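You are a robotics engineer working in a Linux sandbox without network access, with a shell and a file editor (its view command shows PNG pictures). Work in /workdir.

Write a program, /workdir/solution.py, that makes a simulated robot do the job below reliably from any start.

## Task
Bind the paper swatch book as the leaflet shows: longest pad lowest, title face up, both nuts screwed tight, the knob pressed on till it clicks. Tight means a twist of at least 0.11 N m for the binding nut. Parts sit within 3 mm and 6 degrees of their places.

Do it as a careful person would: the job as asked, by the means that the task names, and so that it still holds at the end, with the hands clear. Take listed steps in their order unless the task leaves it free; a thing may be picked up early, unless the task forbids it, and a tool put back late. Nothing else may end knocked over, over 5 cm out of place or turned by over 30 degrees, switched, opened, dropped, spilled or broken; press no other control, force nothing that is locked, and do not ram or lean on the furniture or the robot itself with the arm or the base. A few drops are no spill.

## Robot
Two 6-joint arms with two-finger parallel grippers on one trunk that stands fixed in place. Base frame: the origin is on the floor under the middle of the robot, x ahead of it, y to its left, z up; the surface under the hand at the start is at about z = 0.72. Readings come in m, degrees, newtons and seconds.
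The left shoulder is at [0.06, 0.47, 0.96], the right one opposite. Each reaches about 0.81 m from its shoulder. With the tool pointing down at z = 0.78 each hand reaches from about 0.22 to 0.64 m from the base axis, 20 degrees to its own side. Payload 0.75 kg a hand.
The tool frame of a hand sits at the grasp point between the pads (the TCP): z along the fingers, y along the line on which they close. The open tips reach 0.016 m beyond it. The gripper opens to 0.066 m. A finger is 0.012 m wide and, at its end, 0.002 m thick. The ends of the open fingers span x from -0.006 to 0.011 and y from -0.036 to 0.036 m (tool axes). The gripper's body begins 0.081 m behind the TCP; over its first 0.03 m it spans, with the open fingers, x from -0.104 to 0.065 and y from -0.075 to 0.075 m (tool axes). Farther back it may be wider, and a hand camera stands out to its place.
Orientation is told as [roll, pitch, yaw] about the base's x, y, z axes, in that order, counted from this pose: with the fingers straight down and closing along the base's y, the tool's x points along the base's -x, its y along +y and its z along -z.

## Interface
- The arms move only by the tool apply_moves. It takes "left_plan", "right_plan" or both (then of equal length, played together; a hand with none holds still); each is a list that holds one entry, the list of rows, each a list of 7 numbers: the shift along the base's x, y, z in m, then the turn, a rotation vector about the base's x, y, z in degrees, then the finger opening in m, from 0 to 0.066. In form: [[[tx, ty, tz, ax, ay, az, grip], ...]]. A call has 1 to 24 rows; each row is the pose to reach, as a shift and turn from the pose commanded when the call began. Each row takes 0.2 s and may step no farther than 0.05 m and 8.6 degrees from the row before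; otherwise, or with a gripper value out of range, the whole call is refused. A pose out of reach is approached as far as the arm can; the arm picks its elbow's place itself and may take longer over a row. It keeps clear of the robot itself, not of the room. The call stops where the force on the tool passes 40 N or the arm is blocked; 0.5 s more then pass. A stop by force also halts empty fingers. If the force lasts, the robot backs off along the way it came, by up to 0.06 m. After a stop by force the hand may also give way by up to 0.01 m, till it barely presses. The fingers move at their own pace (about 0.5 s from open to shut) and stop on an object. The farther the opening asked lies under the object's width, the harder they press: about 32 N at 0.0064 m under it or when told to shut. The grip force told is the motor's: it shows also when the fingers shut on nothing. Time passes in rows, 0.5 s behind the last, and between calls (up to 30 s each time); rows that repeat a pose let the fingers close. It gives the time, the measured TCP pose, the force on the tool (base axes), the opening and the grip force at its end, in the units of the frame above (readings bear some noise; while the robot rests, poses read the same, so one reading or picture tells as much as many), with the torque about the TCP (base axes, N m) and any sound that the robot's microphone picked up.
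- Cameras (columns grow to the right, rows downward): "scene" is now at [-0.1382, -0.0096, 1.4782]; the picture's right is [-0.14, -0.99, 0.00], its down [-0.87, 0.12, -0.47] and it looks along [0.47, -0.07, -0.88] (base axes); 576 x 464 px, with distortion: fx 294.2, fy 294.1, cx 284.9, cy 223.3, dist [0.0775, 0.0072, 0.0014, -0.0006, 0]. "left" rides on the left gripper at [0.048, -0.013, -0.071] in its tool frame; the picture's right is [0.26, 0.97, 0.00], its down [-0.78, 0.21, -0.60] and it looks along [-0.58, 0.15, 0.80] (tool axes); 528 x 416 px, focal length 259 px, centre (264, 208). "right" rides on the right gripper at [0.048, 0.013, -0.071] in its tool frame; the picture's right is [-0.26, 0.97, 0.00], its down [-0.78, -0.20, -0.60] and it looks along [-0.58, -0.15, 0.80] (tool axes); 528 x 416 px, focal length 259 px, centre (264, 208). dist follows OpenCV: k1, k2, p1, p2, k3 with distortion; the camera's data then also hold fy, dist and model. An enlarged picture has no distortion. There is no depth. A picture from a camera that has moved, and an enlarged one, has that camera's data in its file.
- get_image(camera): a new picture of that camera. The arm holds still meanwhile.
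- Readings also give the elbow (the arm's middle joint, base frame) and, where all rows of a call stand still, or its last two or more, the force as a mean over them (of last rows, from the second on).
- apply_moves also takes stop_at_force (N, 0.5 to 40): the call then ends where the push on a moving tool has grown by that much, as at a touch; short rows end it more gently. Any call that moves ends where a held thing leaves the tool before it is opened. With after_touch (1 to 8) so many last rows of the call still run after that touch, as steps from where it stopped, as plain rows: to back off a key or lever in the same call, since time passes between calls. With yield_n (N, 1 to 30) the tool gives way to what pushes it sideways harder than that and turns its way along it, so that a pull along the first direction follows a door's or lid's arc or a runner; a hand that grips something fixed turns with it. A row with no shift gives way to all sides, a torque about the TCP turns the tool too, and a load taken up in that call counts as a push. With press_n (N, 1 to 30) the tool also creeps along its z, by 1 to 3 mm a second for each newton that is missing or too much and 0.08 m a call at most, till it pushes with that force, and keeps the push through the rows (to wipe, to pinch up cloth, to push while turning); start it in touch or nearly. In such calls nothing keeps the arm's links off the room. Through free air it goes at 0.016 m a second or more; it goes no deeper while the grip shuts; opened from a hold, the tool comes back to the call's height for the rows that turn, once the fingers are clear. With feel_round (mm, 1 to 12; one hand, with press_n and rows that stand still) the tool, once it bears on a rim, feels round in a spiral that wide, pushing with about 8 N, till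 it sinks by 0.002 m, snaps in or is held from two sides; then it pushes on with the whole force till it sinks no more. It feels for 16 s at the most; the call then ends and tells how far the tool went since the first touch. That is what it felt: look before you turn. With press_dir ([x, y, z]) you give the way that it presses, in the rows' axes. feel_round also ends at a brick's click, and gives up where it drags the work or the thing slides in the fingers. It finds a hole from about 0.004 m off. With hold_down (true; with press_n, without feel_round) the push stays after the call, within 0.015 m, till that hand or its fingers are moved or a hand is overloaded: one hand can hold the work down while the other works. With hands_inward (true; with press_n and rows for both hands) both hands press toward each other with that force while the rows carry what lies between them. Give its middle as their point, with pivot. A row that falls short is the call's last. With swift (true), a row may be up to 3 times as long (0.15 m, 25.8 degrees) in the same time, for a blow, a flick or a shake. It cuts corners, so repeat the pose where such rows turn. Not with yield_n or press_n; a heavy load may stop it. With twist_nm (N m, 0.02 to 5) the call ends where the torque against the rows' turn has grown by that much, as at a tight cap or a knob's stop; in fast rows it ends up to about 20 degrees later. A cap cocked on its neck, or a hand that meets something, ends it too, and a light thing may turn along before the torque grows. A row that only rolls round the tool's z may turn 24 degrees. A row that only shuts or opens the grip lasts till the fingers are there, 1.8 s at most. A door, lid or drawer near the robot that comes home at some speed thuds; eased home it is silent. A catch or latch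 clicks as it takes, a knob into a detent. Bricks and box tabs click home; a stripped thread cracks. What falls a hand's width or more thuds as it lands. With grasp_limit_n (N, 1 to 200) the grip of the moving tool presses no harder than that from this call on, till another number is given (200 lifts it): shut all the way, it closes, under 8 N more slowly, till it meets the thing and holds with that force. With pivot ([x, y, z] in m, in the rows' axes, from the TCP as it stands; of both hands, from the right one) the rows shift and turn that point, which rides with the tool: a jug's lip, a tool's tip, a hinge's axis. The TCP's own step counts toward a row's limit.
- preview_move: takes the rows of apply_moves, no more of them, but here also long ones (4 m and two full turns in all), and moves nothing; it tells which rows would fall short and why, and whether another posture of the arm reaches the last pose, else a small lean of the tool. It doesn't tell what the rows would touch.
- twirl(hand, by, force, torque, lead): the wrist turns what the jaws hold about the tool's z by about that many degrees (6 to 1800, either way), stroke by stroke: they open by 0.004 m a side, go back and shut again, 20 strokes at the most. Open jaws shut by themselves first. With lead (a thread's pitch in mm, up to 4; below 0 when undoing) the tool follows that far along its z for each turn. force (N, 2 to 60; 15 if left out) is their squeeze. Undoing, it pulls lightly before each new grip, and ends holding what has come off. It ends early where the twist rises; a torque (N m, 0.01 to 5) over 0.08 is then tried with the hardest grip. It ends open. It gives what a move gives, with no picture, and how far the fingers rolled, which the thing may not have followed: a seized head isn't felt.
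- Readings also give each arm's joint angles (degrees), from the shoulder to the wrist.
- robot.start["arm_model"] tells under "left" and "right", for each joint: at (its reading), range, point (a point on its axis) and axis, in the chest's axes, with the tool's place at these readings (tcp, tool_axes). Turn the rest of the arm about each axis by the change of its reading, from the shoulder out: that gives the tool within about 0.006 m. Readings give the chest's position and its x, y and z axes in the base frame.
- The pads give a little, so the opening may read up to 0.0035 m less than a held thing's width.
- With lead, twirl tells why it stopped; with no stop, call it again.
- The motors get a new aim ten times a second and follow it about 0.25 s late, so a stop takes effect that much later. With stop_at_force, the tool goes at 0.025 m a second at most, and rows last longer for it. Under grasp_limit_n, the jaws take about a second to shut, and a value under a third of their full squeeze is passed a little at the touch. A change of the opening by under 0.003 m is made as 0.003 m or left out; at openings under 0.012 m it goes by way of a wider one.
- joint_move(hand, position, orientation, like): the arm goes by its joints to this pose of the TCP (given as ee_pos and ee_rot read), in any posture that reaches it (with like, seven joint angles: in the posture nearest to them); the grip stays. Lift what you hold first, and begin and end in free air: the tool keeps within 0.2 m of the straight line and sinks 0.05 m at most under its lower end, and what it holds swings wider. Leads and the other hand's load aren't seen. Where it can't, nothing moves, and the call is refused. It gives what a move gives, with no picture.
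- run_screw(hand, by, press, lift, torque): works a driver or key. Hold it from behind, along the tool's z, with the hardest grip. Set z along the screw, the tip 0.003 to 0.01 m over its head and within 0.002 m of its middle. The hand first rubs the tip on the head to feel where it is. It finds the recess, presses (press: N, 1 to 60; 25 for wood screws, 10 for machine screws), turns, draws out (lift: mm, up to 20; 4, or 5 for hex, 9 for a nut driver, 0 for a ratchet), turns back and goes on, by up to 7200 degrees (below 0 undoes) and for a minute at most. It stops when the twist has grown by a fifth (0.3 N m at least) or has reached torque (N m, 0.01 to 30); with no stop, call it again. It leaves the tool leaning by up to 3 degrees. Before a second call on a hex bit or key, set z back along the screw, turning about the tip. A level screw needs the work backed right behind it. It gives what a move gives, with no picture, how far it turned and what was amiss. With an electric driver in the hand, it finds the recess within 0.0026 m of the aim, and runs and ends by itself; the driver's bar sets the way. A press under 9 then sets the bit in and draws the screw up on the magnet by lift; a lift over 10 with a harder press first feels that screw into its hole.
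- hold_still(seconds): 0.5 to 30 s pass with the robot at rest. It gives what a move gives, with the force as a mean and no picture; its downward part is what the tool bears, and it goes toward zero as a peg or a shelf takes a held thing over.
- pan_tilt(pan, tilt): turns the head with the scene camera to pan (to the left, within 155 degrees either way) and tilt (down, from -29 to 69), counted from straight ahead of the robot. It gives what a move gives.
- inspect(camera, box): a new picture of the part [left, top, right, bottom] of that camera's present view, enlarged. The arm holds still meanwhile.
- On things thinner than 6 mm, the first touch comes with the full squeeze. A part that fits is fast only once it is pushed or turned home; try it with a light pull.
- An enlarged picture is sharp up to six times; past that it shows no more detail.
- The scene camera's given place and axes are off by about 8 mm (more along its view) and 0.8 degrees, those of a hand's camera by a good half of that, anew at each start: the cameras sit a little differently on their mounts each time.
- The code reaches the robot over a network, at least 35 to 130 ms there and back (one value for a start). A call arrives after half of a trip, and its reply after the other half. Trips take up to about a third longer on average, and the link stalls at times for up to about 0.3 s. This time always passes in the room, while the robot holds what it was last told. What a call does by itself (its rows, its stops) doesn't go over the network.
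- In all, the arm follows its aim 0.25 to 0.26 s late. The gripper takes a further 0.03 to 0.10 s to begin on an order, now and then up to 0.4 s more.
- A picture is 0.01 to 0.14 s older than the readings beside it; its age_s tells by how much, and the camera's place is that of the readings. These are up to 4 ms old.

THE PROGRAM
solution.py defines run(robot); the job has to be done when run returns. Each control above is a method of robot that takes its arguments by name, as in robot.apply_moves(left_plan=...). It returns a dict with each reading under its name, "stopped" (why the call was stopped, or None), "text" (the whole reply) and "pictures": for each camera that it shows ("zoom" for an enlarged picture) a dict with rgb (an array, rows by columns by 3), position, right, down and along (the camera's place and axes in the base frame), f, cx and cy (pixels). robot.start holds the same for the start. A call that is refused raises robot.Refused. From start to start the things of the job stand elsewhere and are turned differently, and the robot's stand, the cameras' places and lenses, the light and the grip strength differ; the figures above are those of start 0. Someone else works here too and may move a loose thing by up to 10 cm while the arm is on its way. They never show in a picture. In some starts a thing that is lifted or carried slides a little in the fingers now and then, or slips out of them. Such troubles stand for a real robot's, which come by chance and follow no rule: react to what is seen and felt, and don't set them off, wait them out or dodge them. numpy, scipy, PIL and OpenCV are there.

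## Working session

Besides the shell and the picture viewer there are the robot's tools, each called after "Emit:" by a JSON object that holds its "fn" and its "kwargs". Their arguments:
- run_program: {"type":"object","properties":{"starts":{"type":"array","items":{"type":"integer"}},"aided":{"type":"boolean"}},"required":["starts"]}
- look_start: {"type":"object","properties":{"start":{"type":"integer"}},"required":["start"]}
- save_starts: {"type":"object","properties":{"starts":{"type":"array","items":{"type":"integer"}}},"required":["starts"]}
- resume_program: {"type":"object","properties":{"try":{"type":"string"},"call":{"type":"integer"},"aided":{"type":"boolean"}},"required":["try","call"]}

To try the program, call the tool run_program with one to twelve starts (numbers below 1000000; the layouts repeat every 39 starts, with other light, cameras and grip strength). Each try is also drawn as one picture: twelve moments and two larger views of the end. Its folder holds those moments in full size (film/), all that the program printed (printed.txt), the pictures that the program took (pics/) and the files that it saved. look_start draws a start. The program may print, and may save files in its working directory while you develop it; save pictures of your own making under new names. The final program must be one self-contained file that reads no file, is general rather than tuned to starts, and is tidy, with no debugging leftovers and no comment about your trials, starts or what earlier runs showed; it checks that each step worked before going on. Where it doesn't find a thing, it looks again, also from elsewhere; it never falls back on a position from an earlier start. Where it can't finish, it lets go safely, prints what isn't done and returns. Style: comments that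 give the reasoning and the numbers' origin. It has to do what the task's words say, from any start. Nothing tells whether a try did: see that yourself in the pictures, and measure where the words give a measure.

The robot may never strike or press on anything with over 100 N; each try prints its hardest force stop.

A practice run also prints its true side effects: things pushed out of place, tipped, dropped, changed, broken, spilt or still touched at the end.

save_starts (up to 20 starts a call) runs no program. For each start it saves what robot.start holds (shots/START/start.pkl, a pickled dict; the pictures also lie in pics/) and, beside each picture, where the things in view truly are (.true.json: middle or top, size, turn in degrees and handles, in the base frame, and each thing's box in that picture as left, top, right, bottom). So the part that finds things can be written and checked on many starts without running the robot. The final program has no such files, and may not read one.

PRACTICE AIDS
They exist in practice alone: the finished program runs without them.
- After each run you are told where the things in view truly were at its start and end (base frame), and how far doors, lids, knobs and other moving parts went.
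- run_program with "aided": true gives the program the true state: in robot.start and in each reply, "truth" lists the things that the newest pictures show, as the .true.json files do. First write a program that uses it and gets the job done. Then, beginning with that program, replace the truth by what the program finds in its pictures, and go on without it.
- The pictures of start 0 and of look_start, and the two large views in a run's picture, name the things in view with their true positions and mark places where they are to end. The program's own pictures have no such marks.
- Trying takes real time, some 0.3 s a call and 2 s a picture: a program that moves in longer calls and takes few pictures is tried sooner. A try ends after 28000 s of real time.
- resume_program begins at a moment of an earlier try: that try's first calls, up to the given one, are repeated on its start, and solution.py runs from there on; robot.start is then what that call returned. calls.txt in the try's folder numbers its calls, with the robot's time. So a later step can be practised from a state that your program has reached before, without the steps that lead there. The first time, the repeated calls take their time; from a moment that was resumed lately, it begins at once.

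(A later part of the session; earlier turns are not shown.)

```bash
cd /workdir && cat src/e_kit.py src/f_plan.py
```

```text
# ------------------------------------------------------------------------------------- the kit

class Part:
    """A loose part: a sheet if it has a length, else a round one."""

    def __init__(self, name, outline, height, length=0.0, radius=0.0):
        self.name, self.outline, self.height, self.length, self.radius = name, outline, height, length, radius
        self.width = WIDTH if length else 2 * radius
        self.pose, self.fitted = None, False
        self.middle = np.array([HEAD - length / 2 if length else 0, 0, 0])
        self.half = np.array([length, WIDTH if length else 0]) / 2
        reach = self.half + radius
        self.underside = self.middle + grid(np.linspace(-reach[0], reach[0], 3 + int(length / 0.012)),
                                            np.linspace(-reach[1], reach[1], 6 if length else 3), [0])

    def solid(self):
        return self.pose @ Pose(self.middle + self.height * UP), *self.half, self.radius

    def riser(self):
        """The block that a sheet starts on; the short strip's lies crosswise."""
        half = self.half - RISER_INSET
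        return self.pose @ Pose(self.middle), max(half), min(half), 0

    def looks_right(self, view, pose):
        """Outlines can mislead with small things: a nut has a dark bore, the knob is plain red-brown."""
        if self.length:
            return True
        rim, centre = (view.colour(pose(circle(0, 0, self.height, r)[0])) for r in (5.5 * MM, MM))
        bore = rim.sum() > 1.7 * centre.sum()
        return bore if self.outline is nut_outline else not bore and rim[0] > 1.08 * rim[1] > 1.08 * rim[2]


class Terrain:
    """The height of all that stands on the table, from solids (top's pose, half sizes, rounding)."""

    def __init__(self, solids):
        self.tops = np.array([solid[0].p for solid in solids])
        self.turns = np.exp(-1j * np.array([solid[0].yaw for solid in solids]))
        self.sizes = np.array([solid[1:] for solid in solids])

    def height(self, points, margin=0.0):
        """The highest top within `margin` of each point, seen from above."""
        local = ((points[..., None, :2] - self.tops[:, :2]) @ (1, 1j)) * self.turns
        gap = np.hypot(np.maximum(np.abs(local.real) - self.sizes[:, 0], 0),
                       np.maximum(np.abs(local.imag) - self.sizes[:, 1], 0)) - self.sizes[:, 2]
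        return np.max(np.where(gap <= margin, self.tops[:, 2], 0), axis=-1)

    def room(self, points, margin):
        """How far the points could sink before one of them touches; below 0 they must rise."""
        return np.min(points[..., 2] - self.height(points, margin), axis=-1)


class Kit:
    """Where everything lies, as last seen."""

    def __init__(self):
        self.sheets = [Part(name, sheet_outline(length, thick), thick, length) for name, length, thick in SHEETS]
        self.nuts = [Part(name + " nut", nut_outline, NUT[-1, 1], radius=NUT[0, 0]) for name in ("first", "second")]
        self.knob = Part("knob", knob_outline, KNOB_HEAD[-1, 1], radius=KNOB_HEAD[:, 0].max())
        self.parts = self.sheets + self.nuts + [self.knob]
        self.jig = self.book = None          # the back cover is loose in its jig
        self.risers = []

    def terrain(self, without=None, loose=True):
        jig, book = self.jig, self.book
        return Terrain(
            [(jig.raised(-BOARD_THICK), 2, 2, 0), (jig @ Pose((BOARD_X, 0, 0)), *BOARD_HALF, 0),
             (jig @ Pose((JIG_X, 0, JIG_TOP)), *JIG_HALF, 0), (book @ Pose((PIN_X, 0, PIN_TOP)), 0, 0, PIN_R),
             (book @ Pose((JIG_X, 0, BACK_TOP)), BACK_LENGTH / 2, WIDTH / 2, 0)]
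            + [(book @ Pose((0, y, POST_TOP)), 0, 0, POST_R) for y in (-HOLE_Y, HOLE_Y)] + self.risers
            + [part.solid() for part in self.parts if part.pose and part is not without and (loose or part.fitted)])

    def seat(self, part):
        """Where the part is to end, in the book's frame."""
        if part is self.knob:
            return Pose((PIN_X, 0, BACK_TOP))
        below = self.sheets[:self.sheets.index(part)] if part.length else self.sheets
        # The hand comes from the right, so the left nut goes first and is not in its way.
        y = 0 if part.length else HOLE_Y if part is self.nuts[0] else -HOLE_Y
        return Pose((0, y, BACK_TOP + sum(sheet.height for sheet in below)))

    def find_sheets(self, views, board):
        """The first sight of the sheets, which lie on their risers; tells whether all were found."""
        plan = Plan(views, board + RISER_TOP + self.sheets[0].height)
        for sheet in self.sheets:
            score, pose = (plan.sheets(sheet.length) + [(0, None)])[0]
            sheet.pose = pose.raised(-self.sheets[0].height) if score > 0.6 else None
        return [sheet for sheet in self.sheets if sheet.pose]

    def find_book(self, views):
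        """The jig is in line with the sheets on the kit's board; the posts tell which end is which."""
        sheets = [sheet for sheet in self.sheets if sheet.pose]
        board, yaw = sheets[0].pose.p[2] - RISER_TOP, np.median([sheet.pose.yaw for sheet in sheets])
        self.risers = [sheet.riser() for sheet in sheets]
        plan = Plan(views, board + JIG_TOP)
        points, ways = back_outline(np.array([JIG_X, 0, 1]))
        found = []
        for middle in plan.peaks(plan.match((points - (JIG_X, 0, 0)) @ rot_z(-yaw), ways @ rot_z(-yaw)), 0.2)[:3]:
            for turn in (0, np.pi):
                pose = flat(*middle[:2], board, yaw + turn) @ Pose((-JIG_X, 0, 0))
                pose = fit(views, pose, back_outline, doubt_of(4 * MM, 0, 2 * DEG))
                found.append((support(views, pose, back_outline)[0] + support(views, pose, posts_outline)[0], pose))
        score, pose = max(found, key=first, default=(0, None))
        self.jig = self.book = pose if score > 0.7 else None

    def find(self, parts, views, around=None):
        """Look for these parts: on table and board, or on anything `around` a point. Those not seen lose their pose."""
        for part in parts:
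            part.pose = None
        terrain, plans = self.terrain(), {}
        area, grounds = WORKSPACE, terrain.tops[:2, 2]
        if around is not None:
            area = around[:2] + [[-0.16], [0.16]]
            heights = terrain.height(grid(*np.linspace(*area, 33).T, [0]))
            grounds = np.unique(np.round(heights / (3 * MM))) * 3 * MM
        for part in parts:
            found = []
            for ground in grounds:
                level = ground + min(part.height, NUT[-1, 1])
                plan = plans[level] = plans.get(level) or Plan(views, level, area)
                poses = ([pose for _, pose in plan.sheets(part.length)[:3]] if part.length
                         else [Pose(p) for p in plan.rings(part.radius, 0.25)[:8]])
                for pose in poses:
                    under = terrain.height(pose(part.underside if part.length else part.middle)).max()
                    if abs(under - ground) < 3.5 * MM and not self.taken(pose):
                        found.append(self.judge(part, flat(*pose.p[:2], under, pose.yaw), views))
            score, pose = max(found, key=first, default=(0, None))
            part.pose = pose if score > 0.65 else None

    def taken(self, pose):
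        return any(part.pose and np.linalg.norm((part.pose.p - pose.p)[:2]) < 8 * MM for part in self.parts)

    @staticmethod
    def judge(part, pose, views):
        """The part's outline fitted to its best views from this pose on, and its support there."""
        views = [view for view in views if support([view], pose, part.outline)[1] > 0.7]
        views = sorted(views, key=lambda view: np.linalg.norm(view.camera.p - pose.p))[:3]
        if not views:
            return 0, pose
        pose = fit(views, pose, part.outline, doubt_of(4 * MM, 0.5 * MM, 4 * DEG * bool(part.length)))
        each = [(view, fit([view], pose, part.outline, doubt_of(MM, 0), MM)) for view in views]
        return np.median([support([view], own, part.outline)[0] * part.looks_right(view, own)
                          for view, own in each]), pose


# ------------------------------------------------------------------------------------ planning

# The underside of the gripper's body in the tool's frame, from side views: rail, camera and rear block.
BODY = MM * np.vstack([grid((-22, 0, 22), np.linspace(-75, 75, 9), [-70]), grid((42, 62), (-20, 0, 20), [-64]),
                       grid((-45, -65, -85, -104), (-22, 0, 22), [-85]), grid([-118], (-22, 0, 22), [-104])])
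HOVER = 30 * MM                          # over a grip: clear of the highest loose part
OVERLAP = 2.5 * MM                       # of the fingertips beyond a sheet's underside, where there is room
LEANS = DEG * np.array([0, 10, 15, 20, 25, 30, 35, 40, -10])

# `pose` is the part's, turned to suit if it is round; `hold` is the tool in the part's frame.
Grip = namedtuple("Grip", "cost arm pose hold opening")


def finger_cloud(opening):
    return np.vstack([finger_points(opening, side, MM * np.array([0, 4, 8, 13, 20, 30, 45, 60])) for side in (-1, 1)])


def hold_of(x, heading, lean, lowest, middle):
    """The tool with its lowest corner at height `lowest`, and the fingers' middle over x at height `middle`."""
    z = lowest + TIP_HALF * abs(np.sin(lean))
    return hand_pose((x + np.cos(heading) * (middle - z) * np.tan(lean), 0, z), heading, lean)


def lowest_of(tool):
    return tool(finger_points(0, 1, [0]))[:, 2].min()


class Planner:
    """Chooses how a part is held, and where it is laid down on the way if one grip won't do."""

    def __init__(self, kit, arms, part):
        self.kit, self.arms, self.part, self.terrain = kit, arms, part, kit.terrain(without=part)
        self.turns = [0] if part.length else np.arange(-180, 180, 15) * DEG
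        # Wide open leaves most room for error; less has to do beside a neighbour.
        self.openings = (OPEN, WIDTH + 8 * MM) if part.length else (part.width + 14 * MM, part.width + 7 * MM)
        self.clouds = {opening: finger_cloud(opening) for opening in (*self.openings, part.width)}
        # The leaflet stands behind the kit, so the gripper's body goes little farther than the parts.
        self.farthest = max(kit.jig((0.18, 0, 0))[0], part.pose.p[0] + 25 * MM)

    def holds(self, final):
        """Holds with their costs. Threading wants a hold by the holes, ferrying one at the middle."""
        part = self.part
        if not part.length:
            # The knob's head is pinched close to the fingertips: higher up they squeeze it out.
            lowest, middle = (6.5 * MM, KNOB_HEAD[2, 1]) if part is self.kit.knob else (3.5 * MM, 9 * MM)
            return [((lean / DEG - 10) ** 2 / 600, hold_of(0, 0, lean, lowest, middle)) for lean in LEANS]
        best = max(-5 * MM, part.middle[0]) if final else part.middle[0]
        places = [x for x in best + MM * np.array([0, -15] if final else [0, 22, -22, 44, -44])
                  if abs(x - part.middle[0]) < part.length / 2 - 10 * MM]
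        # A sheet that lies flat leaves the fingertips only its thickness to hold on to.
        return [((lean / DEG - 17) ** 2 / 400 + abs(x - best) / (15 * MM if final else 60 * MM)
                 + (final and heading > 0) + (lowest == 0), hold_of(x, heading, lean, lowest, part.height / 2))
                for x in places for heading in (0, np.pi) for lean in LEANS for lowest in (-OVERLAP, 0)]

    def strain(self, arm, tool, opening):
        """The cost of having the tool here; infinite if it has no room."""
        fingers, body = tool(self.clouds[opening]), tool(BODY)
        if (min(self.terrain.room(points, 3.5 * MM) for points in (fingers, tool(self.clouds[self.part.width]))) < -0.6 * MM
                or self.terrain.room(body, 14 * MM) < 10 * MM or body[:, 0].max() > self.farthest):
            return np.inf
        tight = self.terrain.room(fingers, 8 * MM) < -0.6 * MM
        stretch = max(0, np.linalg.norm(arm.chain.wrist(tool)) - 0.54) / 0.04
        return stretch ** 2 + tight + 0.5 * (opening != self.openings[0]) + (arm.joints_for(tool)[4] < 20 * DEG)

    def grip(self, arm, pose, hold):
        """The best way for this arm to hold the part like this at this pose."""
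        best = Grip(np.inf, arm, pose, hold, OPEN)
        for turned in (pose @ Pose(R=rot_z(turn)) for turn in self.turns):
            tool = turned @ hold
            if arm.reaches(tool) and arm.reaches(tool.raised(HOVER)):
                best = min(best, *(Grip(self.strain(arm, tool, opening), arm, turned, hold, opening)
                                   for opening in self.openings), key=first)
        return best

    def legs(self, pose, final):
        """The grips that work at this pose, each with its whole cost, cheapest first."""
        legs = [(cost, self.grip(arm, pose, hold)) for cost, hold in self.holds(final) for arm in self.arms]
        return sorted([(cost + grip.cost, grip) for cost, grip in legs if grip.cost < np.inf], key=first)

    def best_leg(self, legs, pose, bound=np.inf):
        """Of these the cheapest that also works at `pose`: its cost, the grip there and its own."""
        best = (bound, None, None)
        for cost, own in legs:
            if cost >= best[0]:
                break
            grip = self.grip(own.arm, pose, own.hold)
            best = min(best, (cost + grip.cost, grip, own), key=first)
        return best

    def spots(self):
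        """Poses in which the part lies safely on the board, a riser or the book; the more central ones first."""
        part, fixed, found = self.part, self.kit.terrain(loose=False), []
        step = 10 * MM if part.length else 24 * MM
        middles = self.kit.jig((BOARD_X, 0, 0) + grid(*(np.arange(-half, half, step) for half in BOARD_HALF), [0]))
        middles[:, 2] = fixed.height(middles)
        bearing = fixed.height(middles[:, None] + circle(0, 0, 0, 14 * MM, 8)[0]).min(1) > middles[:, 2] - MM
        highest = self.kit.jig.p[2] + (POST_TOP if part.length else MM)
        middles = middles[bearing & (middles[:, 2] > self.kit.jig.p[2] - MM) & (middles[:, 2] < highest)]
        for yaw in self.kit.jig.yaw + np.arange(-135, 181, 45) * DEG if part.length else [0]:
            free = self.terrain.room(middles[:, None] + (part.underside - part.middle) @ rot_z(-yaw), 9 * MM) > -MM
            found += [flat(*middle, yaw) @ Pose(-part.middle) for middle in middles[free]]
        return sorted(found, key=lambda spot: abs(spot(part.middle)[1]))

    def plan(self):
        """The grip to take the part with, the grip that it is let go in, and whether that is at its seat."""
        part, seat = self.part, self.kit.book @ self.kit.seat(self.part)
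        lasts = self.legs(seat.raised(OVERLAP + MM), True)
        cost, take, give = self.best_leg(lasts, part.pose)
        # A second grip is one more chance to go wrong: only a very awkward direct way is worse.
        if cost > 5:
            _, ferry, spot = self.relay(self.legs(part.pose, False), lasts, cost - 3)
            if ferry:
                return ferry, spot, False
        if not take:
            raise Trouble("no way found to bring the %s to its place" % part.name)
        return take, give, True

    def relay(self, firsts, lasts, bound):
        """The best spot that one of the `firsts` can lay the part on, and one of the `lasts` take it from."""
        best = (bound, None, None)
        for spot in self.spots() if firsts else []:
            turned = abs(np.angle(np.exp(1j * (spot.yaw - self.kit.jig.yaw)))) / 3 * bool(self.part.length)
            onward, again, _ = self.best_leg(lasts, spot, best[0] - turned - firsts[0][0])
            if again:
                # It is let go from just above, so that the fingertips stay off the ground.
                cost, give, take = self.best_leg(firsts, spot.raised(OVERLAP), best[0] - turned - onward)
                if give:
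                    best = (cost + onward + turned, take, give._replace(pose=give.pose.raised(-OVERLAP)))
        return best
```

```bash
cd /workdir && cat src/g_job.py src/z_dev.py dev/replay.py
```

```text
# ------------------------------------------------------------------------------------- the job

# Fingertips' x, y, z, heading outward and lean for each hand's survey, on the left. The views overlap
# and differ in height, roll and lean, so that each joint's offset shows in them.
SURVEY = [(0.34, 0.32, 0.90, 180, 0), (0.36, 0.28, 0.88, 80, 0), (0.37, 0.08, 0.91, -5, 18), (0.42, 0.20, 0.82, 0, 10),
          (0.48, 0.10, 0.90, -12, 30), (0.58, 0.22, 0.89, -8, 32), (0.47, 0.26, 0.92, 0, 28), (0.52, 0.40, 0.90, 8, 28),
          (0.43, 0.50, 0.90, 20, 22), (0.37, 0.36, 0.91, 12, 15)]
PARK = (0.34, 0.42, 0.90, 25, 10)


def on_own_side(arm, x, y, z, heading, lean):
    return hand_pose((x, y * arm.side, z), heading * arm.side * DEG, lean * DEG)


class Job:
    def __init__(self, robot):
        self.robot, self.kit = robot, Kit()
        self.arms = [Arm(robot, name) for name in ("left", "right")]
        self.active = None

    # ---- moving about

    def use(self, arm):
        """One hand works at a time; the other waits out of its way and out of its pictures."""
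        if self.active not in (None, arm):
            self.travel(self.active, on_own_side(self.active, *PARK))
        self.active = arm

    def travel(self, arm, goal):
        """Rise, move over by the joints' shortest way, and sink: as low as is safe, in case the load falls."""
        terrain = self.kit.terrain(without=arm.part)
        points = np.vstack([finger_cloud(arm.reading("grip_width")), BODY] + ([arm.held(arm.part.underside)] if arm.part else []))
        start, end = arm.q, arm.joints_for(goal)
        n = 1 + int(max(np.linalg.norm(goal.p - arm.tool.p) / (25 * MM), np.abs(end - start).max() / (6 * DEG)))
        tools = [arm.tool_at(start + (end - start) * i / n) for i in range(n + 1)]
        heights = maximum_filter([max(tool.p[2] - terrain.room(tool(points), 14 * MM) + 14 * MM, z)
                                  for tool, z in zip(tools, np.linspace(arm.tool.p[2], goal.p[2], n + 1))], 5)
        path = [tool.raised(z - tool.p[2]) for tool, z in zip(tools, heights)]
        # The arm trails its rows and would cut the corners, so it pauses at both.
        self.check(arm, arm.follow([path[0]] * 2 + path + [path[-1], goal]))

    @staticmethod
    def check(arm, reply):
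        if arm.part and arm.reading("grip_width") < arm.part.width - 5 * MM:
            raise Trouble("the %s is no longer between the fingers" % arm.part.name)
        if reply["stopped"]:
            raise Trouble("the %s arm was stopped: %s" % (arm.name, reply["stopped"]))

    # ---- looking

    def survey(self):
        views = []
        for arm in self.arms:
            arm.go(on_own_side(arm, *PARK))
        for arm in self.arms:
            for pose in SURVEY:
                arm.go(on_own_side(arm, *pose))
                views.append(arm.look())
            arm.go(on_own_side(arm, *PARK))
            seat_camera(arm, views[-len(SURVEY):])
        sheets = self.kit.find_sheets(views, calibrate(self.arms, views))
        refine_calibration(self.arms, views, sheets)
        self.kit.find_book(views)
        if not self.kit.book:
            raise Trouble("the back cover was not found")
        self.kit.find(self.kit.nuts + [self.kit.knob], views)

    def look_around(self, point):
        """A view of this point by whichever hand can take one, or None."""
        for lean, turn, back, arm in itertools.product((25, 10, 38), (25, -25, 60, -60), (0.04, 0.1), self.arms):
            heading = np.arctan2(*(point - arm.chain.shoulder)[1::-1]) + turn * DEG
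            tool = hand_pose((*point[:2], TABLE_Z + 0.13) - rot_z(heading) @ (back, 0, 0), heading, lean * DEG)
            if arm.reaches(tool) and tool(BODY)[:, 0].max() < self.kit.jig((0.2, 0, 0))[0]:
                self.use(arm)
                self.travel(arm, tool)
                return arm.look()

    def search(self, part, around):
        """Find a part anew: near where it was, from more and more sides, then all over the table."""
        views = []
        for offset in [] if around is None else [(0, 0), (0.03, 0.08), (0.03, -0.08), (-0.08, 0), (0.08, 0)]:
            views += filter(None, [self.look_around(around + (*offset, 0))])
            self.kit.find([part], views, around)
            if part.pose:
                return
        for y in np.linspace(-0.54, 0.42, 9):
            views = list(filter(None, (self.look_around(np.array([x, y, 0])) for x in (0.3, 0.42, 0.54, 0.64))))
            self.kit.find([part], views)
            if part.pose:
                return
        raise Trouble("the %s was not found" % part.name)

    def confirm(self, arm, part, reach):
        """Measure a lying part from close by; it may have been moved."""
        view = arm.look()
        pose = fit([view], part.pose, part.outline, doubt_of(reach, 0.7 * MM, 3 * DEG * bool(part.length)), reach)
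        share, in_view = support([view], pose, part.outline)
        note("confirm", part, pose, share, in_view)
        if share < 0.55:
            raise Trouble("the %s is not where it was seen" % part.name)
        part.pose = pose

    def measure_held(self, arm, views):
        """Where the part sits in the fingers. They fix it sideways, but it may slide and swing between them."""
        part, found = arm.part, []
        doubt = np.array([3 * MM, 0.7 * MM, 1.5 * MM, DEG, 4 * DEG, DEG if part.length else 0])
        for swing, slide in itertools.product((0, -8, 8, -18, 18), (0, -5, 5)):
            pose = arm.tool @ arm.held @ Pose((slide * MM, 0, 0), rot_y(swing * DEG))
            pose = fit(views, pose, part.outline, doubt)
            found.append((support(views, pose, part.outline)[0], pose))
            if found[-1][0] > 0.75:
                break
        share, pose = max(found, key=first)
        note("held", part, pose, share, (arm.tool @ arm.held).inv() @ pose)
        if share < 0.5:
            raise Trouble("the %s is not seen in the fingers" % part.name)
        arm.held = arm.tool.inv() @ pose

    def measure_book(self, view, part):
        """Locate the posts or the pin that this part goes on: the back cover shifts in its jig."""
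        seat = self.kit.seat(part)
        outline = pin_outline if part is self.kit.knob else posts_outline if part is not self.kit.nuts[1] else post_outline(seat.p[1])
        both = outline is posts_outline
        book = fit([view], self.kit.book, outline, doubt_of(3 * MM, MM if both else 0.3 * MM, 0.5 * DEG * both))
        share, in_view = support([view], book, outline)
        note("book", part, book, share, in_view)
        if share < 0.45 or in_view < 0.5:
            raise Trouble("the place for the %s is not seen" % part.name)
        self.kit.book = book

    # ---- taking and setting down

    def take(self, part, grip):
        arm, part.pose = grip.arm, grip.pose
        self.use(arm)
        arm.fingers(grip.opening)
        self.travel(arm, (part.pose @ grip.hold).raised(HOVER))
        self.confirm(arm, part, 5 * MM)
        tool = part.pose @ grip.hold
        arm.settle(tool.raised(part.height + 7 * MM - lowest_of(grip.hold)), MM, 1.5 * MM)
        if abs(lowest_of(grip.hold)) < 0.1 * MM:
            arm.touch_down(tool)
        else:
            arm.straight(tool)
            arm.settle(tool, 1.2 * MM, MM, 3)
        self.confirm(arm, part, 3 * MM)
        # Gently first, so that the part is centred and not squeezed out.
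        arm.fingers(0, 8)
        width = arm.fingers(0)
        note("grip", part, width, (arm.tool @ grip.hold.inv()).inv() @ part.pose)
        if abs(width - part.width + MM) > 2 * MM:
            raise Trouble("the fingers closed to %.1f mm on the %s" % (width / MM, part.name))
        off = (grip.hold @ arm.tool.inv() @ part.pose).p
        arm.part, arm.held = part, grip.hold.inv() @ Pose((off[0], 0, off[2]))

    def let_go(self, arm, opening):
        """Open the fingers and draw them straight up."""
        arm.part.pose, arm.part = arm.tool @ arm.held, None
        arm.fingers(opening)
        arm.straight(arm.tool.raised(HOVER))

    def lay_down(self, arm, grip):
        part = arm.part
        self.travel(arm, grip.pose.raised(20 * MM) @ arm.held.inv())
        self.measure_held(arm, [arm.look()])
        tool = grip.pose @ arm.held.inv()
        arm.settle(tool.raised(8 * MM), MM, 1.5 * MM)
        ground = self.kit.terrain(without=part).room(tool(finger_cloud(part.width)), 3 * MM)
        arm.straight(tool.raised(max(0.5 * MM - ground, 0 if part.length else -MM)))
        self.let_go(arm, grip.opening)
        part.pose = grip.pose

    # ---- fitting

    def thread(self, arm, grip):
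        """Bring the held part's holes over their posts or pin, and slide it down."""
        part, kit = arm.part, self.kit
        top = PIN_TOP if part is kit.knob else POST_TOP
        turned = Pose(kit.seat(part).p, kit.book.R.T @ grip.pose.R if not part.length else np.eye(3))
        rise = top - turned.p[2]

        def tool_for(height, back=0.0):
            return kit.book @ turned @ Pose((-back, 0, height)) @ arm.held.inv()

        for attempt in range(4):
            # Just short of the posts, one picture shows both: the camera's errors drop out.
            back = (HEAD if part.length else part.radius) + 12 * MM
            if attempt:
                arm.straight(tool_for(rise + 5 * MM))
                arm.straight(tool_for(rise + 5 * MM, back))
            else:
                self.travel(arm, tool_for(rise + 5 * MM, back))
            self.check(arm, arm.reply)
            close = arm.look((kit.book @ turned)((-back / 2, 0, rise)), 2.2 if part.length else 3)
            self.measure_held(arm, [close, arm.look()] if part.length > 30 * MM else [close])
            self.measure_book(close, part)
            arm.straight(tool_for(rise + 4 * MM))
            arm.settle(tool_for(rise + 1.5 * MM), 0.4 * MM, 0.7 * MM)
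            note("hover", part, arm, tool_for(rise + 1.5 * MM))
            short = arm.straight(tool_for(rise - 6 * MM), 3 * MM)
            note("entered", part, arm, tool_for(rise - 6 * MM), short)
            self.check(arm, arm.reply)
            if short < (3 * MM if part.length else 4.5 * MM):
                break
        else:
            arm.straight(tool_for(rise + 5 * MM))
            raise Trouble("the %s does not go on" % part.name)
        if part.length:
            # The fingertips stay just over the sheet below.
            tool = tool_for(0)
            short = arm.straight(tool.raised(max((kit.book @ turned).p[2] - lowest_of(tool), 0) + 0.5 * MM), 6 * MM)
            note("down", part, arm, tool, short)
        self.let_go(arm, grip.opening if not part.length else WIDTH + 9 * MM)

    def check_seated(self, arm, part):
        view, seat = arm.look(), self.kit.book @ self.kit.seat(part)
        pose = fit([view], seat, part.outline, doubt_of(2 * MM, 2 * MM, 2 * DEG * bool(part.length), DEG))
        share, in_view = support([view], pose, part.outline)
        note("seated", part, pose, share, seat.inv() @ pose)
        if share < 0.5:
            raise Trouble("the %s is not seen in its place" % part.name)
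        part.pose, part.fitted = seat, True

    def mount(self, part):
        """Bring one part to its seat, starting over from what is seen whenever a step fails."""
        around = None
        for _ in range(10):
            try:
                if not part.pose:
                    self.search(part, around)
                take, give, last = Planner(self.kit, self.arms, part).plan()
                note("plan", part, take, give)
                self.take(part, take)
                if not last:
                    self.lay_down(take.arm, give)
                    continue
                self.thread(take.arm, give)
                self.check_seated(take.arm, part)
                return
            except Trouble as trouble:
                print("%s; trying again" % trouble)
                raise

    def run(self):
        self.survey()
        for part in self.kit.parts:
            self.mount(part)


def run(robot):
    Job(robot).run()


import pickle, traceback, os, time, copy
np.set_printoptions(precision=1, suppress=True, linewidth=220)
class Logger:
    def __init__(s, robot, start=None):
        s.r = robot; s.start = start or robot.start; s.Refused = robot.Refused; s.log = [dict(fn='start', reply=s.start)]; s.truth = {}; s.base = 0; s.notes = []
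    def __getattr__(s, fn):
        def call(**k):
            try: r = getattr(s.r, fn)(**k)
            except s.Refused as e:
                s.log.append(dict(fn=fn, k=k, reply={}, refused=str(e))); raise
            s.log.append(dict(fn=fn, k=k, reply=r))
            if r.get('stopped'): print(s.n, 'STOPPED', r['stopped'])
            for line in r['text'].split('\n'):
                if 'sound' in line.lower() or 'click' in line or 'thud' in line: print(s.n, 'SOUND', line[:150])
            return r
        return call
    @property
    def n(s): return s.base + len(s.log) - 1
    def save(s):
        for e in s.log:
            r = e['reply'] = dict(e['reply'])
            r['pictures'] = {n: dict(p, rgb=cv2.imencode('.jpg', p['rgb'][..., ::-1], [1, 97])[1]) for n, p in r.get('pictures', {}).items() if n != 'scene'}
        s.log[0]['jpg'] = True; s.log[0]['notes'] = s.notes; s.log[0]['base'] = s.base
        pickle.dump(s.log, open('log.pkl', 'wb'))
def fmt(x):
    if isinstance(x, Pose): return '[%.1f %.1f %.1f|%.1f %.1f %.1f]' % (*x.p / MM, *(rotvec(x.R) / DEG))
    if isinstance(x, Part): return x.name[:6]
    if isinstance(x, Grip):
        return '%s(%.0f,%.0f,%.0f y%.0f|x%.0f h%.0f l%.0f lo%.1f o%.0f c%.1f)' % (x.arm.name[0], *x.pose.p * 1e3, x.pose.yaw / DEG, x.hold(TIPS)[0] * 1e3, x.hold.yaw / DEG, np.arcsin(x.hold.R[2, 0]) / DEG, lowest_of(x.hold) / MM, x.opening * 1e3, x.cost)
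    if isinstance(x, (float, np.floating)): return '%.2f' % x if abs(x) > .07 else '%.1fmm' % (x / MM)
    return str(x)
def note(*a):
    a = list(a)
    for i, x in enumerate(a):
        if isinstance(x, Arm):
            a[i] = 'F%s T%s' % (np.array(x.reading('ft_force')), x.reading('ft_torque')); a[i + 1] = 'miss%s' % ((x.tool(TIPS) - a[i + 1](TIPS)) / MM)
    print(LOG.n, *map(fmt, a))
    if 'JOB' in globals(): LOG.notes.append((LOG.n, a[0], state(JOB)))
def pk(p): return None if p is None else (p.p, p.R)
def up(p): return None if p is None else Pose(*p)
def state(j):
    k = j.kit
    return copy.deepcopy(dict(arms=[dict(calibration=a.calibration, seat=pk(a.seat), lag=a.lag, command=a.command, opening=a.opening, held=pk(a.held), part=k.parts.index(a.part) if a.part else None) for a in j.arms],
        parts=[(pk(p.pose), p.fitted) for p in k.parts], jig=pk(k.jig), book=pk(k.book), risers=[(pk(r[0]), *r[1:]) for r in k.risers], active=j.arms.index(j.active) if j.active else None))
def restore(j, s):
    k = j.kit
    for a, d in zip(j.arms, s['arms']):
        a.calibration, a.seat, a.lag, a.command, a.opening, a.held = d['calibration'], up(d['seat']), d['lag'], d['command'], d['opening'], up(d['held'])
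        a.part = None if d['part'] is None else k.parts[d['part']]
    for p, (pose, f) in zip(k.parts, s['parts']): p.pose, p.fitted = up(pose), f
    k.jig, k.book, k.risers = up(s['jig']), up(s['book']), [(up(r[0]), *r[1:]) for r in s['risers']]
    j.active = None if s['active'] is None else j.arms[s['active']]
_init = Job.__init__
def _i2(s, robot):
    global JOB
    _init(s, robot); JOB = s
Job.__init__ = _i2
_run = run
def run(robot):
    global LOG
    t0 = time.process_time()
    if 'RESUME' in globals():
        L = pickle.load(open('/workdir/runs/%s/log.pkl' % RESUME[0], 'rb')); st = L[0]['reply']
        for p in st['pictures'].values(): p['rgb'] = cv2.imdecode(p['rgb'], 1)[..., ::-1]
        LOG = Logger(robot, st); LOG.base = RESUME[1]; j = Job(LOG); restore(j, [s for n, _, s in L[0]['notes'] if n == RESUME[1]][-1])
        rep = [e['reply'] for e in L[:RESUME[1] - L[0]['base'] + 1] if 'left_ee_pos' in e['reply']][-1]
        for a in j.arms: a.take_readings(rep)
        body = lambda: resumed(j)
    else:
        LOG = Logger(robot); body = lambda: _run(LOG)
    try: body()
    except Exception: print(traceback.format_exc()[-900:])
    finally: LOG.save(); print('cpu', round(time.process_time() - t0))
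import pickle,sys,glob,time
for f in sorted(glob.glob('/workdir/src/[a-y]_*.py')): exec(compile(open(f).read(),f,'exec'))
np.set_printoptions(precision=2,suppress=True,linewidth=200)
class Fake:
    class Refused(Exception): pass
    def __init__(s,d):
        d=glob.glob('/workdir/runs/'+d+'*')[0] if not d.startswith('/') else d
        s.L=pickle.load(open(d+'/log.pkl','rb')); s.i=0
        for e in s.L:
            for p in e['reply'].get('pictures',{}).values(): p['rgb']=np.ascontiguousarray(cv2.imdecode(p['rgb'],1)[...,::-1 if s.L[0].get('jpg') else 1])
        s.start=s.L[0]['reply']
    def __getattr__(s,fn):
        def call(**k):
            s.i+=1; e=s.L[s.i]; assert e['fn']==fn,(s.i,e['fn'],fn)
            if 'refused' in e: raise s.Refused(e['refused'])
            return e['reply']
        return call
def views_of(F,arms,upto=10**9):
    V=[]
    for i,e in enumerate(F.L[1:upto],1):
        r=e['reply']
        if 'left_ee_pos' in r:
            for a in arms.values(): a.take_readings(r)
        if e['fn'] in('get_image','inspect'):
            v=View(arms[e['k']['camera']],list(r['pictures'].values())[0]); v.n=i; v.truth=r.get('truth'); V.append(v)
    return V
def truth_of(F,upto=45):
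    T={}
    for e in F.L[:upto]:
        for t in e['reply'].get('truth',[]): T[(t['name'],tuple(t['centre']))]=t
    return list(T.values())
def overlay(v,items,s=1):
    im=cv2.resize(v.rgb,None,fx=s,fy=s,interpolation=cv2.INTER_CUBIC)
    for pose,ol in items:
        P,px,n,real=v.edges(pose,ol,.5*MM)
        if not len(P): continue
        ok=real&(np.abs(misses(v,pose,P,px,n))<.9)
        for u,k in zip(v.project(pose(P)),ok): cv2.circle(im,(int((u[0]*s-.5)*16),int((u[1]*s-.5)*16)),14,(0,255,0) if k else (255,0,255),-1,cv2.LINE_AA,4)
    return im
def save(ims,cols=3,name='/workdir/v.png'):
    h,w=ims[0].shape[:2]; W=np.zeros((h*((len(ims)+cols-1)//cols),w*min(cols,len(ims)),3),np.uint8)
    for i,m in enumerate(ims): W[h*(i//cols):h*(i//cols)+m.shape[0],w*(i%cols):w*(i%cols)+m.shape[1]]=m
    cv2.imwrite(name,W[...,::-1])

_z=open('/workdir/src/z_dev.py').read()
exec(_z[_z.index('def fmt'):_z.index('def note')]); exec(_z[_z.index('def pk'):_z.index('_init = ')])
def note(*a): print(*map(fmt,[x for x in a if not isinstance(x,Arm)]))
def at(F,n,which=-1,sn=None):
    """job state at the last note with call number <= n (or sn), readings of call n"""
    j=Job(F); N=F.L[0]['notes']; b=F.L[0]['base']; m=max(k for k,_,_ in N if k<=(sn or n)); restore(j,[s for k,_,s in N if k==m][which])
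    r=[e['reply'] for e in F.L[:n-b+1] if 'left_ee_pos' in e['reply']][-1]
    for a in j.arms: a.take_readings(r)
    return j
def view_at(F,j,n):
    e=F.L[n-F.L[0]['base']]; return View(j.arms[e['k']['camera']=='right'],list(e['reply']['pictures'].values())[0])
```

```bash
cd /workdir; cat dev/e11.py; cat dev/t9.py; ls runs shots | head -80
```

```text
def run(robot):
    l,r=[Arm(robot,h) for h in('left','right')]
    l.go(hand_pose((.33,.3,.95),.5,.2))
    for tips,h,ln in(((.46,-.15,.83),0,15),((.51,-.07,.83),0,25),((.46,-.15,.83),0,0)):
        t=hand_pose(tips,h,ln*DEG); r.go(t.raised(.02)); q=r.joints_for(t); d=r.joints_for(t.raised(-.006))-q
        print('descent',(d/DEG).round(2).tolist())
        for amp,rows in((.5,3),(.25,2)):
            sg=np.sign(d); off=d+sg*amp*DEG; cmd=r.aim(q,q-off); out=[]
            for i in range(5):
                back=r.aim(q-off,q)
                r.play([back]*2+[r.aim(q-off*(1-(k+1)/rows),q-off*2)+cmd-r.aim(q,q-off) for k in range(rows)])
                out.append((r.tool(TIPS)-t(TIPS))/MM); e=q-r.q
                if i<3: cmd=cmd+e
            robot.hold_still(seconds=2); r.play([r.command]); out.append((r.tool(TIPS)-t(TIPS))/MM)
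            c0=r.command
            for dz in(.003,.007,.02,.04):
                r.play([c0+r.joints_for(t.raised(-dz))-q]); out.append((r.tool(TIPS)-t.raised(-dz)(TIPS))/MM)
            print(amp,*[np.round(o,1) for o in out],'lag',((cmd-q)/DEG).round(2).tolist())
            r.go(t.raised(.02))
exec(open('/workdir/dev/replay.py').read())
F=Fake('020'); ims=[]
for n in (59,91,130,199,229,263):
    j=at(F,n,sn=n+1); v=view_at(F,j,n); a=v.arm
    for y in(-1,1):
        u=np.int32(v.project(j.kit.book((0,y*HOLE_Y,POST_TOP-.002)))); ims.append(cv2.resize(v.rgb[u[1]-40:u[1]+40,u[0]-40:u[0]+40],None,fx=4,fy=4,interpolation=cv2.INTER_CUBIC))
save(ims,6)
runs:
002_start1
004_start0
005_start0
006_start0
007_start1
007_start10
007_start20
007_start9
008_start9
009_start9
010_start9
011_start10
012_start0
013_start0
014_start0
015_start0
016_start0
017_start20
018_start11
018_start17
018_start20
018_start22
018_start26
018_start5
019_start0
020_start11
021_start11
021_start20

shots:
0
1
10
11
12
13
14
15
16
17
18
19
2
20
21
22
23
24
25
26
27
28
29
3
30
31
32
33
34
35
36
37
38
4
5
6
7
8
9
```

```bash
cd /workdir && cat runs/020_start11/printed.txt | cut -c1-200; ls runs/020_start11 runs/020_start11/film
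```

```text
19 STOPPED stopped (left hand): the force on the tool passed its limit at 40 N (the readings are from after the stop); the commanded pose is now the measured one
44 plan 142 mm r(403,45,741 y-0|x-4 h0 l25 lo-2.5 o66 c0.6) r(467,-177,743 y-0|x-4 h0 l25 lo-2.5 o66 c0.0)
48 confirm 142 mm [403.6 45.9 741.7|0.0 -0.0 -0.2] 0.88 1.00
55 confirm 142 mm [403.0 45.2 740.5|0.0 -0.0 -0.3] 0.90 0.84
57 grip 142 mm 51.2mm [-0.6 -2.2 1.0|-0.1 -0.0 -0.3]
60 held 142 mm [444.4 -174.8 794.5|0.3 -0.8 0.5] 0.75 [-0.3 0.3 0.2|-0.2 -0.5 1.0]
60 book 142 mm [467.0 -176.8 728.4|0.0 -0.0 -0.8] 0.73 1.00
69 hover 142 mm F[-3.5 -1.3  2. ] T[-0.03, -0.02, -0.08] miss[-0.6  0.7  0.2]
70 entered 142 mm F[ 0.6 -0.2  4.3] T[-0.11, 0.07, 0.0] miss[0.1 1.  0.6] 0.6mm
71 down 142 mm F[-7.3 -4.6  6.8] T[-0.06, 0.05, 0.06] miss[ 0.  -0.   4.4] 0.3mm
74 seated 142 mm [466.9 -176.8 737.4|0.0 -0.5 -0.8] 0.85 [-0.1 0.1 1.0|0.1 -0.5 0.0]
74 plan 134 mm r(394,-310,741 y-0|x-4 h0 l10 lo-2.5 o66 c0.0) r(467,-177,744 y-1|x-4 h0 l10 lo-2.5 o66 c0.0)
77 confirm 134 mm [393.2 -310.9 741.4|0.0 -0.0 -0.4] 0.87 1.00
87 confirm 134 mm [393.1 -310.5 740.9|0.0 -0.0 -0.2] 0.81 1.00
89 grip 134 mm 51.2mm [-1.0 -0.6 -1.1|-0.2 -0.0 0.3]
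92 held 134 mm [439.9 -178.6 787.3|0.0 0.4 -0.5] 0.84 [-0.6 0.2 -0.3|0.4 -0.0 0.3]
92 book 134 mm [465.9 -176.1 729.8|0.0 -0.0 -1.0] 0.52 1.00
99 hover 134 mm F[-1.6 -1.6  0.6] T[-0.07, 0.0, -0.08] miss[-0.3 -0.5 -0.5]
100 entered 134 mm F[-4.2 -3.5 11.4] T[0.0, 0.08, 0.07] miss[1.9 1.3 6.9] 6.9mm
104 held 134 mm [441.5 -177.5 786.2|-0.4 -0.1 -1.0] 0.83 [0.0 0.0 0.3|0.1 -0.3 0.0]
104 book 134 mm [465.4 -177.0 730.9|0.0 -0.0 -0.4] 0.58 1.00
109 hover 134 mm F[-2.3 -2.  -0.3] T[0.03, -0.04, 0.06] miss[-0.5  0.2 -0.9]
110 entered 134 mm F[1.2 0.1 1.7] T[-0.06, 0.07, 0.03] miss[ 0.5 -0.4  0. ] 0.0mm
111 down 134 mm F[-1.1 -2.2  2.1] T[-0.07, 0.07, 0.03] miss[0.9 0.2 2. ] 0.0mm
114 seated 134 mm [466.7 -176.7 741.8|-0.8 0.5 -0.4] 0.88 [1.2 0.3 -1.1|-0.8 0.5 -0.0]
114 plan 126 mm r(386,-486,741 y-0|x-6 h180 l15 lo-2.5 o66 c0.0) r(465,-177,750 y-0|x-6 h180 l15 lo-2.5 o66 c0.0)
118 confirm 126 mm [386.9 -486.2 741.8|0.0 -0.0 -0.3] 1.00 0.68
126 confirm 126 mm [386.9 -486.5 741.3|0.0 -0.0 -0.3] 0.94 0.64
128 grip 126 mm 51.2mm [0.3 -0.6 0.5|-0.1 -0.1 0.5]
131 held 126 mm [441.5 -179.2 794.0|0.8 -0.9 0.4] 0.85 [-0.4 -0.1 0.7|0.7 -0.8 0.8]
131 book 126 mm [466.8 -177.3 728.1|0.0 -0.0 -0.1] 0.58 1.00
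140 hover 126 mm F[ 1.3  1.7 10.1] T[0.03, 0.1, 0.06] miss[0.2 2.1 3.1]
141 entered 126 mm F[ 0.9  1.1 17.7] T[-0.15, 0.22, 0.0] miss[ 0.5  2.  10.1] 10.1mm
145 held 126 mm [440.7 -178.8 781.5|-0.1 -0.4 -0.3] 0.81 [0.0 0.1 0.2|0.5 -1.2 0.2]
145 book 126 mm [467.8 -176.9 727.2|0.0 -0.0 0.2] 0.55 1.00
154 hover 126 mm F[-0.9  0.7 -1. ] T[-0.04, 0.07, 0.03] miss[-2.8  0.8 -3.2]
155 entered 126 mm F[-11.9  -6.5   7.6] T[0.07, -0.07, -0.13] miss[-2.1  1.7  2.3] 2.3mm
156 down 126 mm F[-15.6  -9.5  34. ] T[-0.48, 0.71, -0.06] miss[-2.8  2.9 34. ] 29.6mm
159 seated 126 mm [467.4 -175.1 745.7|0.0 2.6 -1.3] 0.52 [-0.4 1.9 2.4|0.0 2.6 -1.5]
159 plan 118 mm l(380,133,741 y-0|x-46 h0 l15 lo-2.5 o66 c0.0) l(421,43,741 y-0|x-46 h0 l15 lo-2.5 o66 c0.0)
164 confirm 118 mm [379.9 132.8 741.4|-0.0 -0.0 -0.4] 0.99 0.98
168 confirm 118 mm [380.5 133.3 740.5|-0.0 -0.0 -0.6] 0.88 0.85
170 grip 118 mm 50.8mm [1.3 0.2 0.0|-0.1 -0.1 -0.2]
172 held 118 mm [419.0 45.1 762.3|-0.0 -1.0 -0.1] 0.89 [-1.0 -0.2 0.8|0.0 -1.1 0.0]
177 plan 118 mm r(421,43,741 y-0|x-4 h0 l30 lo-2.5 o66 c0.6) r(468,-177,751 y0|x-4 h0 l30 lo-2.5 o66 c0.0)
182 confirm 118 mm [421.5 43.3 740.0|0.0 -0.0 -0.2] 0.95 1.00
195 confirm 118 mm [421.3 43.5 740.2|0.0 -0.0 -0.3] 0.86 0.89
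197 grip 118 mm 51.2mm [0.4 0.1 2.7|0.1 -0.2 -0.5]
200 held 118 mm [445.6 -174.1 793.0|-0.3 -0.9 -0.1] 0.80 [-0.7 0.3 0.2|-0.7 -0.4 -0.3]
200 book 118 mm [465.6 -177.0 730.8|0.0 -0.0 -1.0] 0.68 1.00
209 hover 118 mm F[-3.3 -2.6  1. ] T[0.09, -0.06, 0.0] miss[-0.4  0.9  0.2]
210 entered 118 mm F[-0.9 -0.8  2.5] T[-0.09, 0.04, -0.01] miss[0.7 0.6 2. ] 2.0mm
211 down 118 mm F[-3.6 -3.6  4.4] T[-0.08, 0.05, -0.02] miss[-0.4 -1.1  6.5] 0.7mm
214 seated 118 mm [465.7 -177.9 749.3|-0.0 -0.8 -1.5] 0.82 [0.2 -0.9 -1.5|-0.0 -0.8 -0.4]
214 plan 110 mm r(371,-43,741 y-0|x-4 h0 l15 lo-2.5 o66 c0.0) r(466,-177,758 y-1|x-4 h0 l15 lo-2.5 o66 c0.0)
217 confirm 110 mm [370.3 -41.9 740.7|0.0 -0.0 -0.3] 1.00 1.00
225 confirm 110 mm [370.7 -42.6 740.3|0.0 -0.0 -0.2] 0.92 1.00
227 grip 110 mm 51.2mm [-1.2 -1.2 -1.3|-0.1 0.2 -0.4]
230 held 110 mm [442.7 -174.1 795.7|0.5 -0.6 -0.2] 0.80 [-0.3 0.2 0.1|0.2 -0.1 0.8]
230 book 110 mm [465.0 -177.5 730.1|0.0 -0.0 -1.1] 0.62 1.00
239 hover 110 mm F[-0.2 -0.5 -0.5] T[0.05, -0.04, -0.07] miss[0.7 0.8 0.2]
240 entered 110 mm F[ 0.  -0.3  3.8] T[-0.07, 0.1, 0.04] miss[1.6 1.1 1.9] 1.9mm
241 down 110 mm F[-8.5 -8.2 25.8] T[-0.47, 0.13, 0.02] miss[ 7.6  1.4 22.4] 20.7mm
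244 seated 110 mm [466.4 -176.1 753.7|0.2 -0.5 -0.4] 0.91 [1.4 1.5 -0.4|0.2 -0.5 0.7]
244 plan 102 mm r(362,-398,741 y-0|x-5 h0 l0 lo-2.5 o66 c0.0) r(465,-178,762 y-1|x-5 h0 l0 lo-2.5 o66 c0.0)
247 confirm 102 mm [361.1 -398.2 741.2|0.0 -0.0 -0.3] 0.99 1.00
259 confirm 102 mm [360.8 -398.1 741.2|0.0 -0.0 -0.2] 0.78 1.00
261 grip 102 mm 51.2mm [-1.9 0.6 -0.4|0.2 0.1 0.6]
264 held 102 mm [441.4 -177.2 791.7|0.7 -0.4 -0.4] 0.76 [-0.1 0.2 -0.4|0.5 -0.2 0.4]
264 book 102 mm [465.8 -176.6 734.0|0.0 -0.0 -0.2] 0.49 1.00
273 hover 102 mm F[ 1.8  2.6 -1.1] T[-0.09, 0.04, 0.09] miss[ 0.6  0.4 -1.7]
274 entered 102 mm F[-1.6 -1.8  1.8] T[-0.08, 0.03, -0.07] miss[-0.4  0.  -1.8] -1.8mm
275 down 102 mm F[0.3 0.8 2.2] T[-0.07, 0.07, -0.01] miss[ 0.  -0.3  1.5] -0.6mm
278 seated 102 mm [466.0 -176.8 757.4|-0.5 1.1 -0.0] 0.86 [0.2 -0.2 -4.6|-0.5 1.1 0.1]
278 plan 94 mm  l(542,132,741 y0|x-34 h0 l20 lo-2.5 o66 c0.0) l(399,-37,741 y-0|x-34 h0 l20 lo-2.5 o66 c0.2)
282 confirm 94 mm  [541.7 132.0 741.2|-0.0 -0.0 -0.4] 1.00 1.00
290 confirm 94 mm  [541.9 132.0 741.2|-0.0 -0.0 -0.4] 0.92 1.00
292 grip 94 mm  50.8mm [1.4 -1.0 0.3|-0.1 -0.1 -0.3]
294 held 94 mm  [396.4 -38.1 762.7|0.2 -1.1 -0.7] 0.89 [-0.3 -0.3 0.8|0.2 -1.3 -0.1]
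299 plan 94 mm  r(399,-37,741 y-0|x-4 h0 l15 lo-2.5 o66 c0.0) r(466,-177,769 y-0|x-4 h0 l15 lo-2.5 o66 c0.0)
303 confirm 94 mm  [399.3 -35.9 739.6|0.0 0.0 1.0] 0.54 1.00
the 94 mm pad is not where it was seen; trying again
Traceback (most recent call last):
  File "solution.py", line 1290, in run
    try: body()
         ~~~~^^
  File "solution.py", line 1289, in <lambda>
    LOG = Logger(robot); body = lambda: _run(LOG)
                                        ~~~~^^^^^
  File "solution.py", line 1217, in run
    Job(robot).run()
    ~~~~~~~~~~~~~~^^
  File "solution.py", line 1213, in run
    self.mount(part)
    ~~~~~~~~~~^^^^^^
  File "solution.py", line 1199, in mount
    self.take(part, take)
    ~~~~~~~~~^^^^^^^^^^^^
  File "solution.py", line 1104, in take
    self.confirm(arm, part, 5 * MM)
    ~~~~~~~~~~~~^^^^^^^^^^^^^^^^^^^
  File "solution.py", line 1066, in confirm
    raise Trouble("the %s is not where it was seen" % part.name)
<run_path>.Trouble: the 94 mm pad is not where it was seen

cpu 29
runs/020_start11:
calls.txt
film
film.png
log.pkl
pics
printed.txt
solution.py

runs/020_start11/film:
00_0s.png
01_16s.png
02_38s.png
03_73s.png
04_92s.png
05_116s.png
06_140s.png
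07_175s.png
08_210s.png
09_247s.png
10_305s.png
11_358s.png
```

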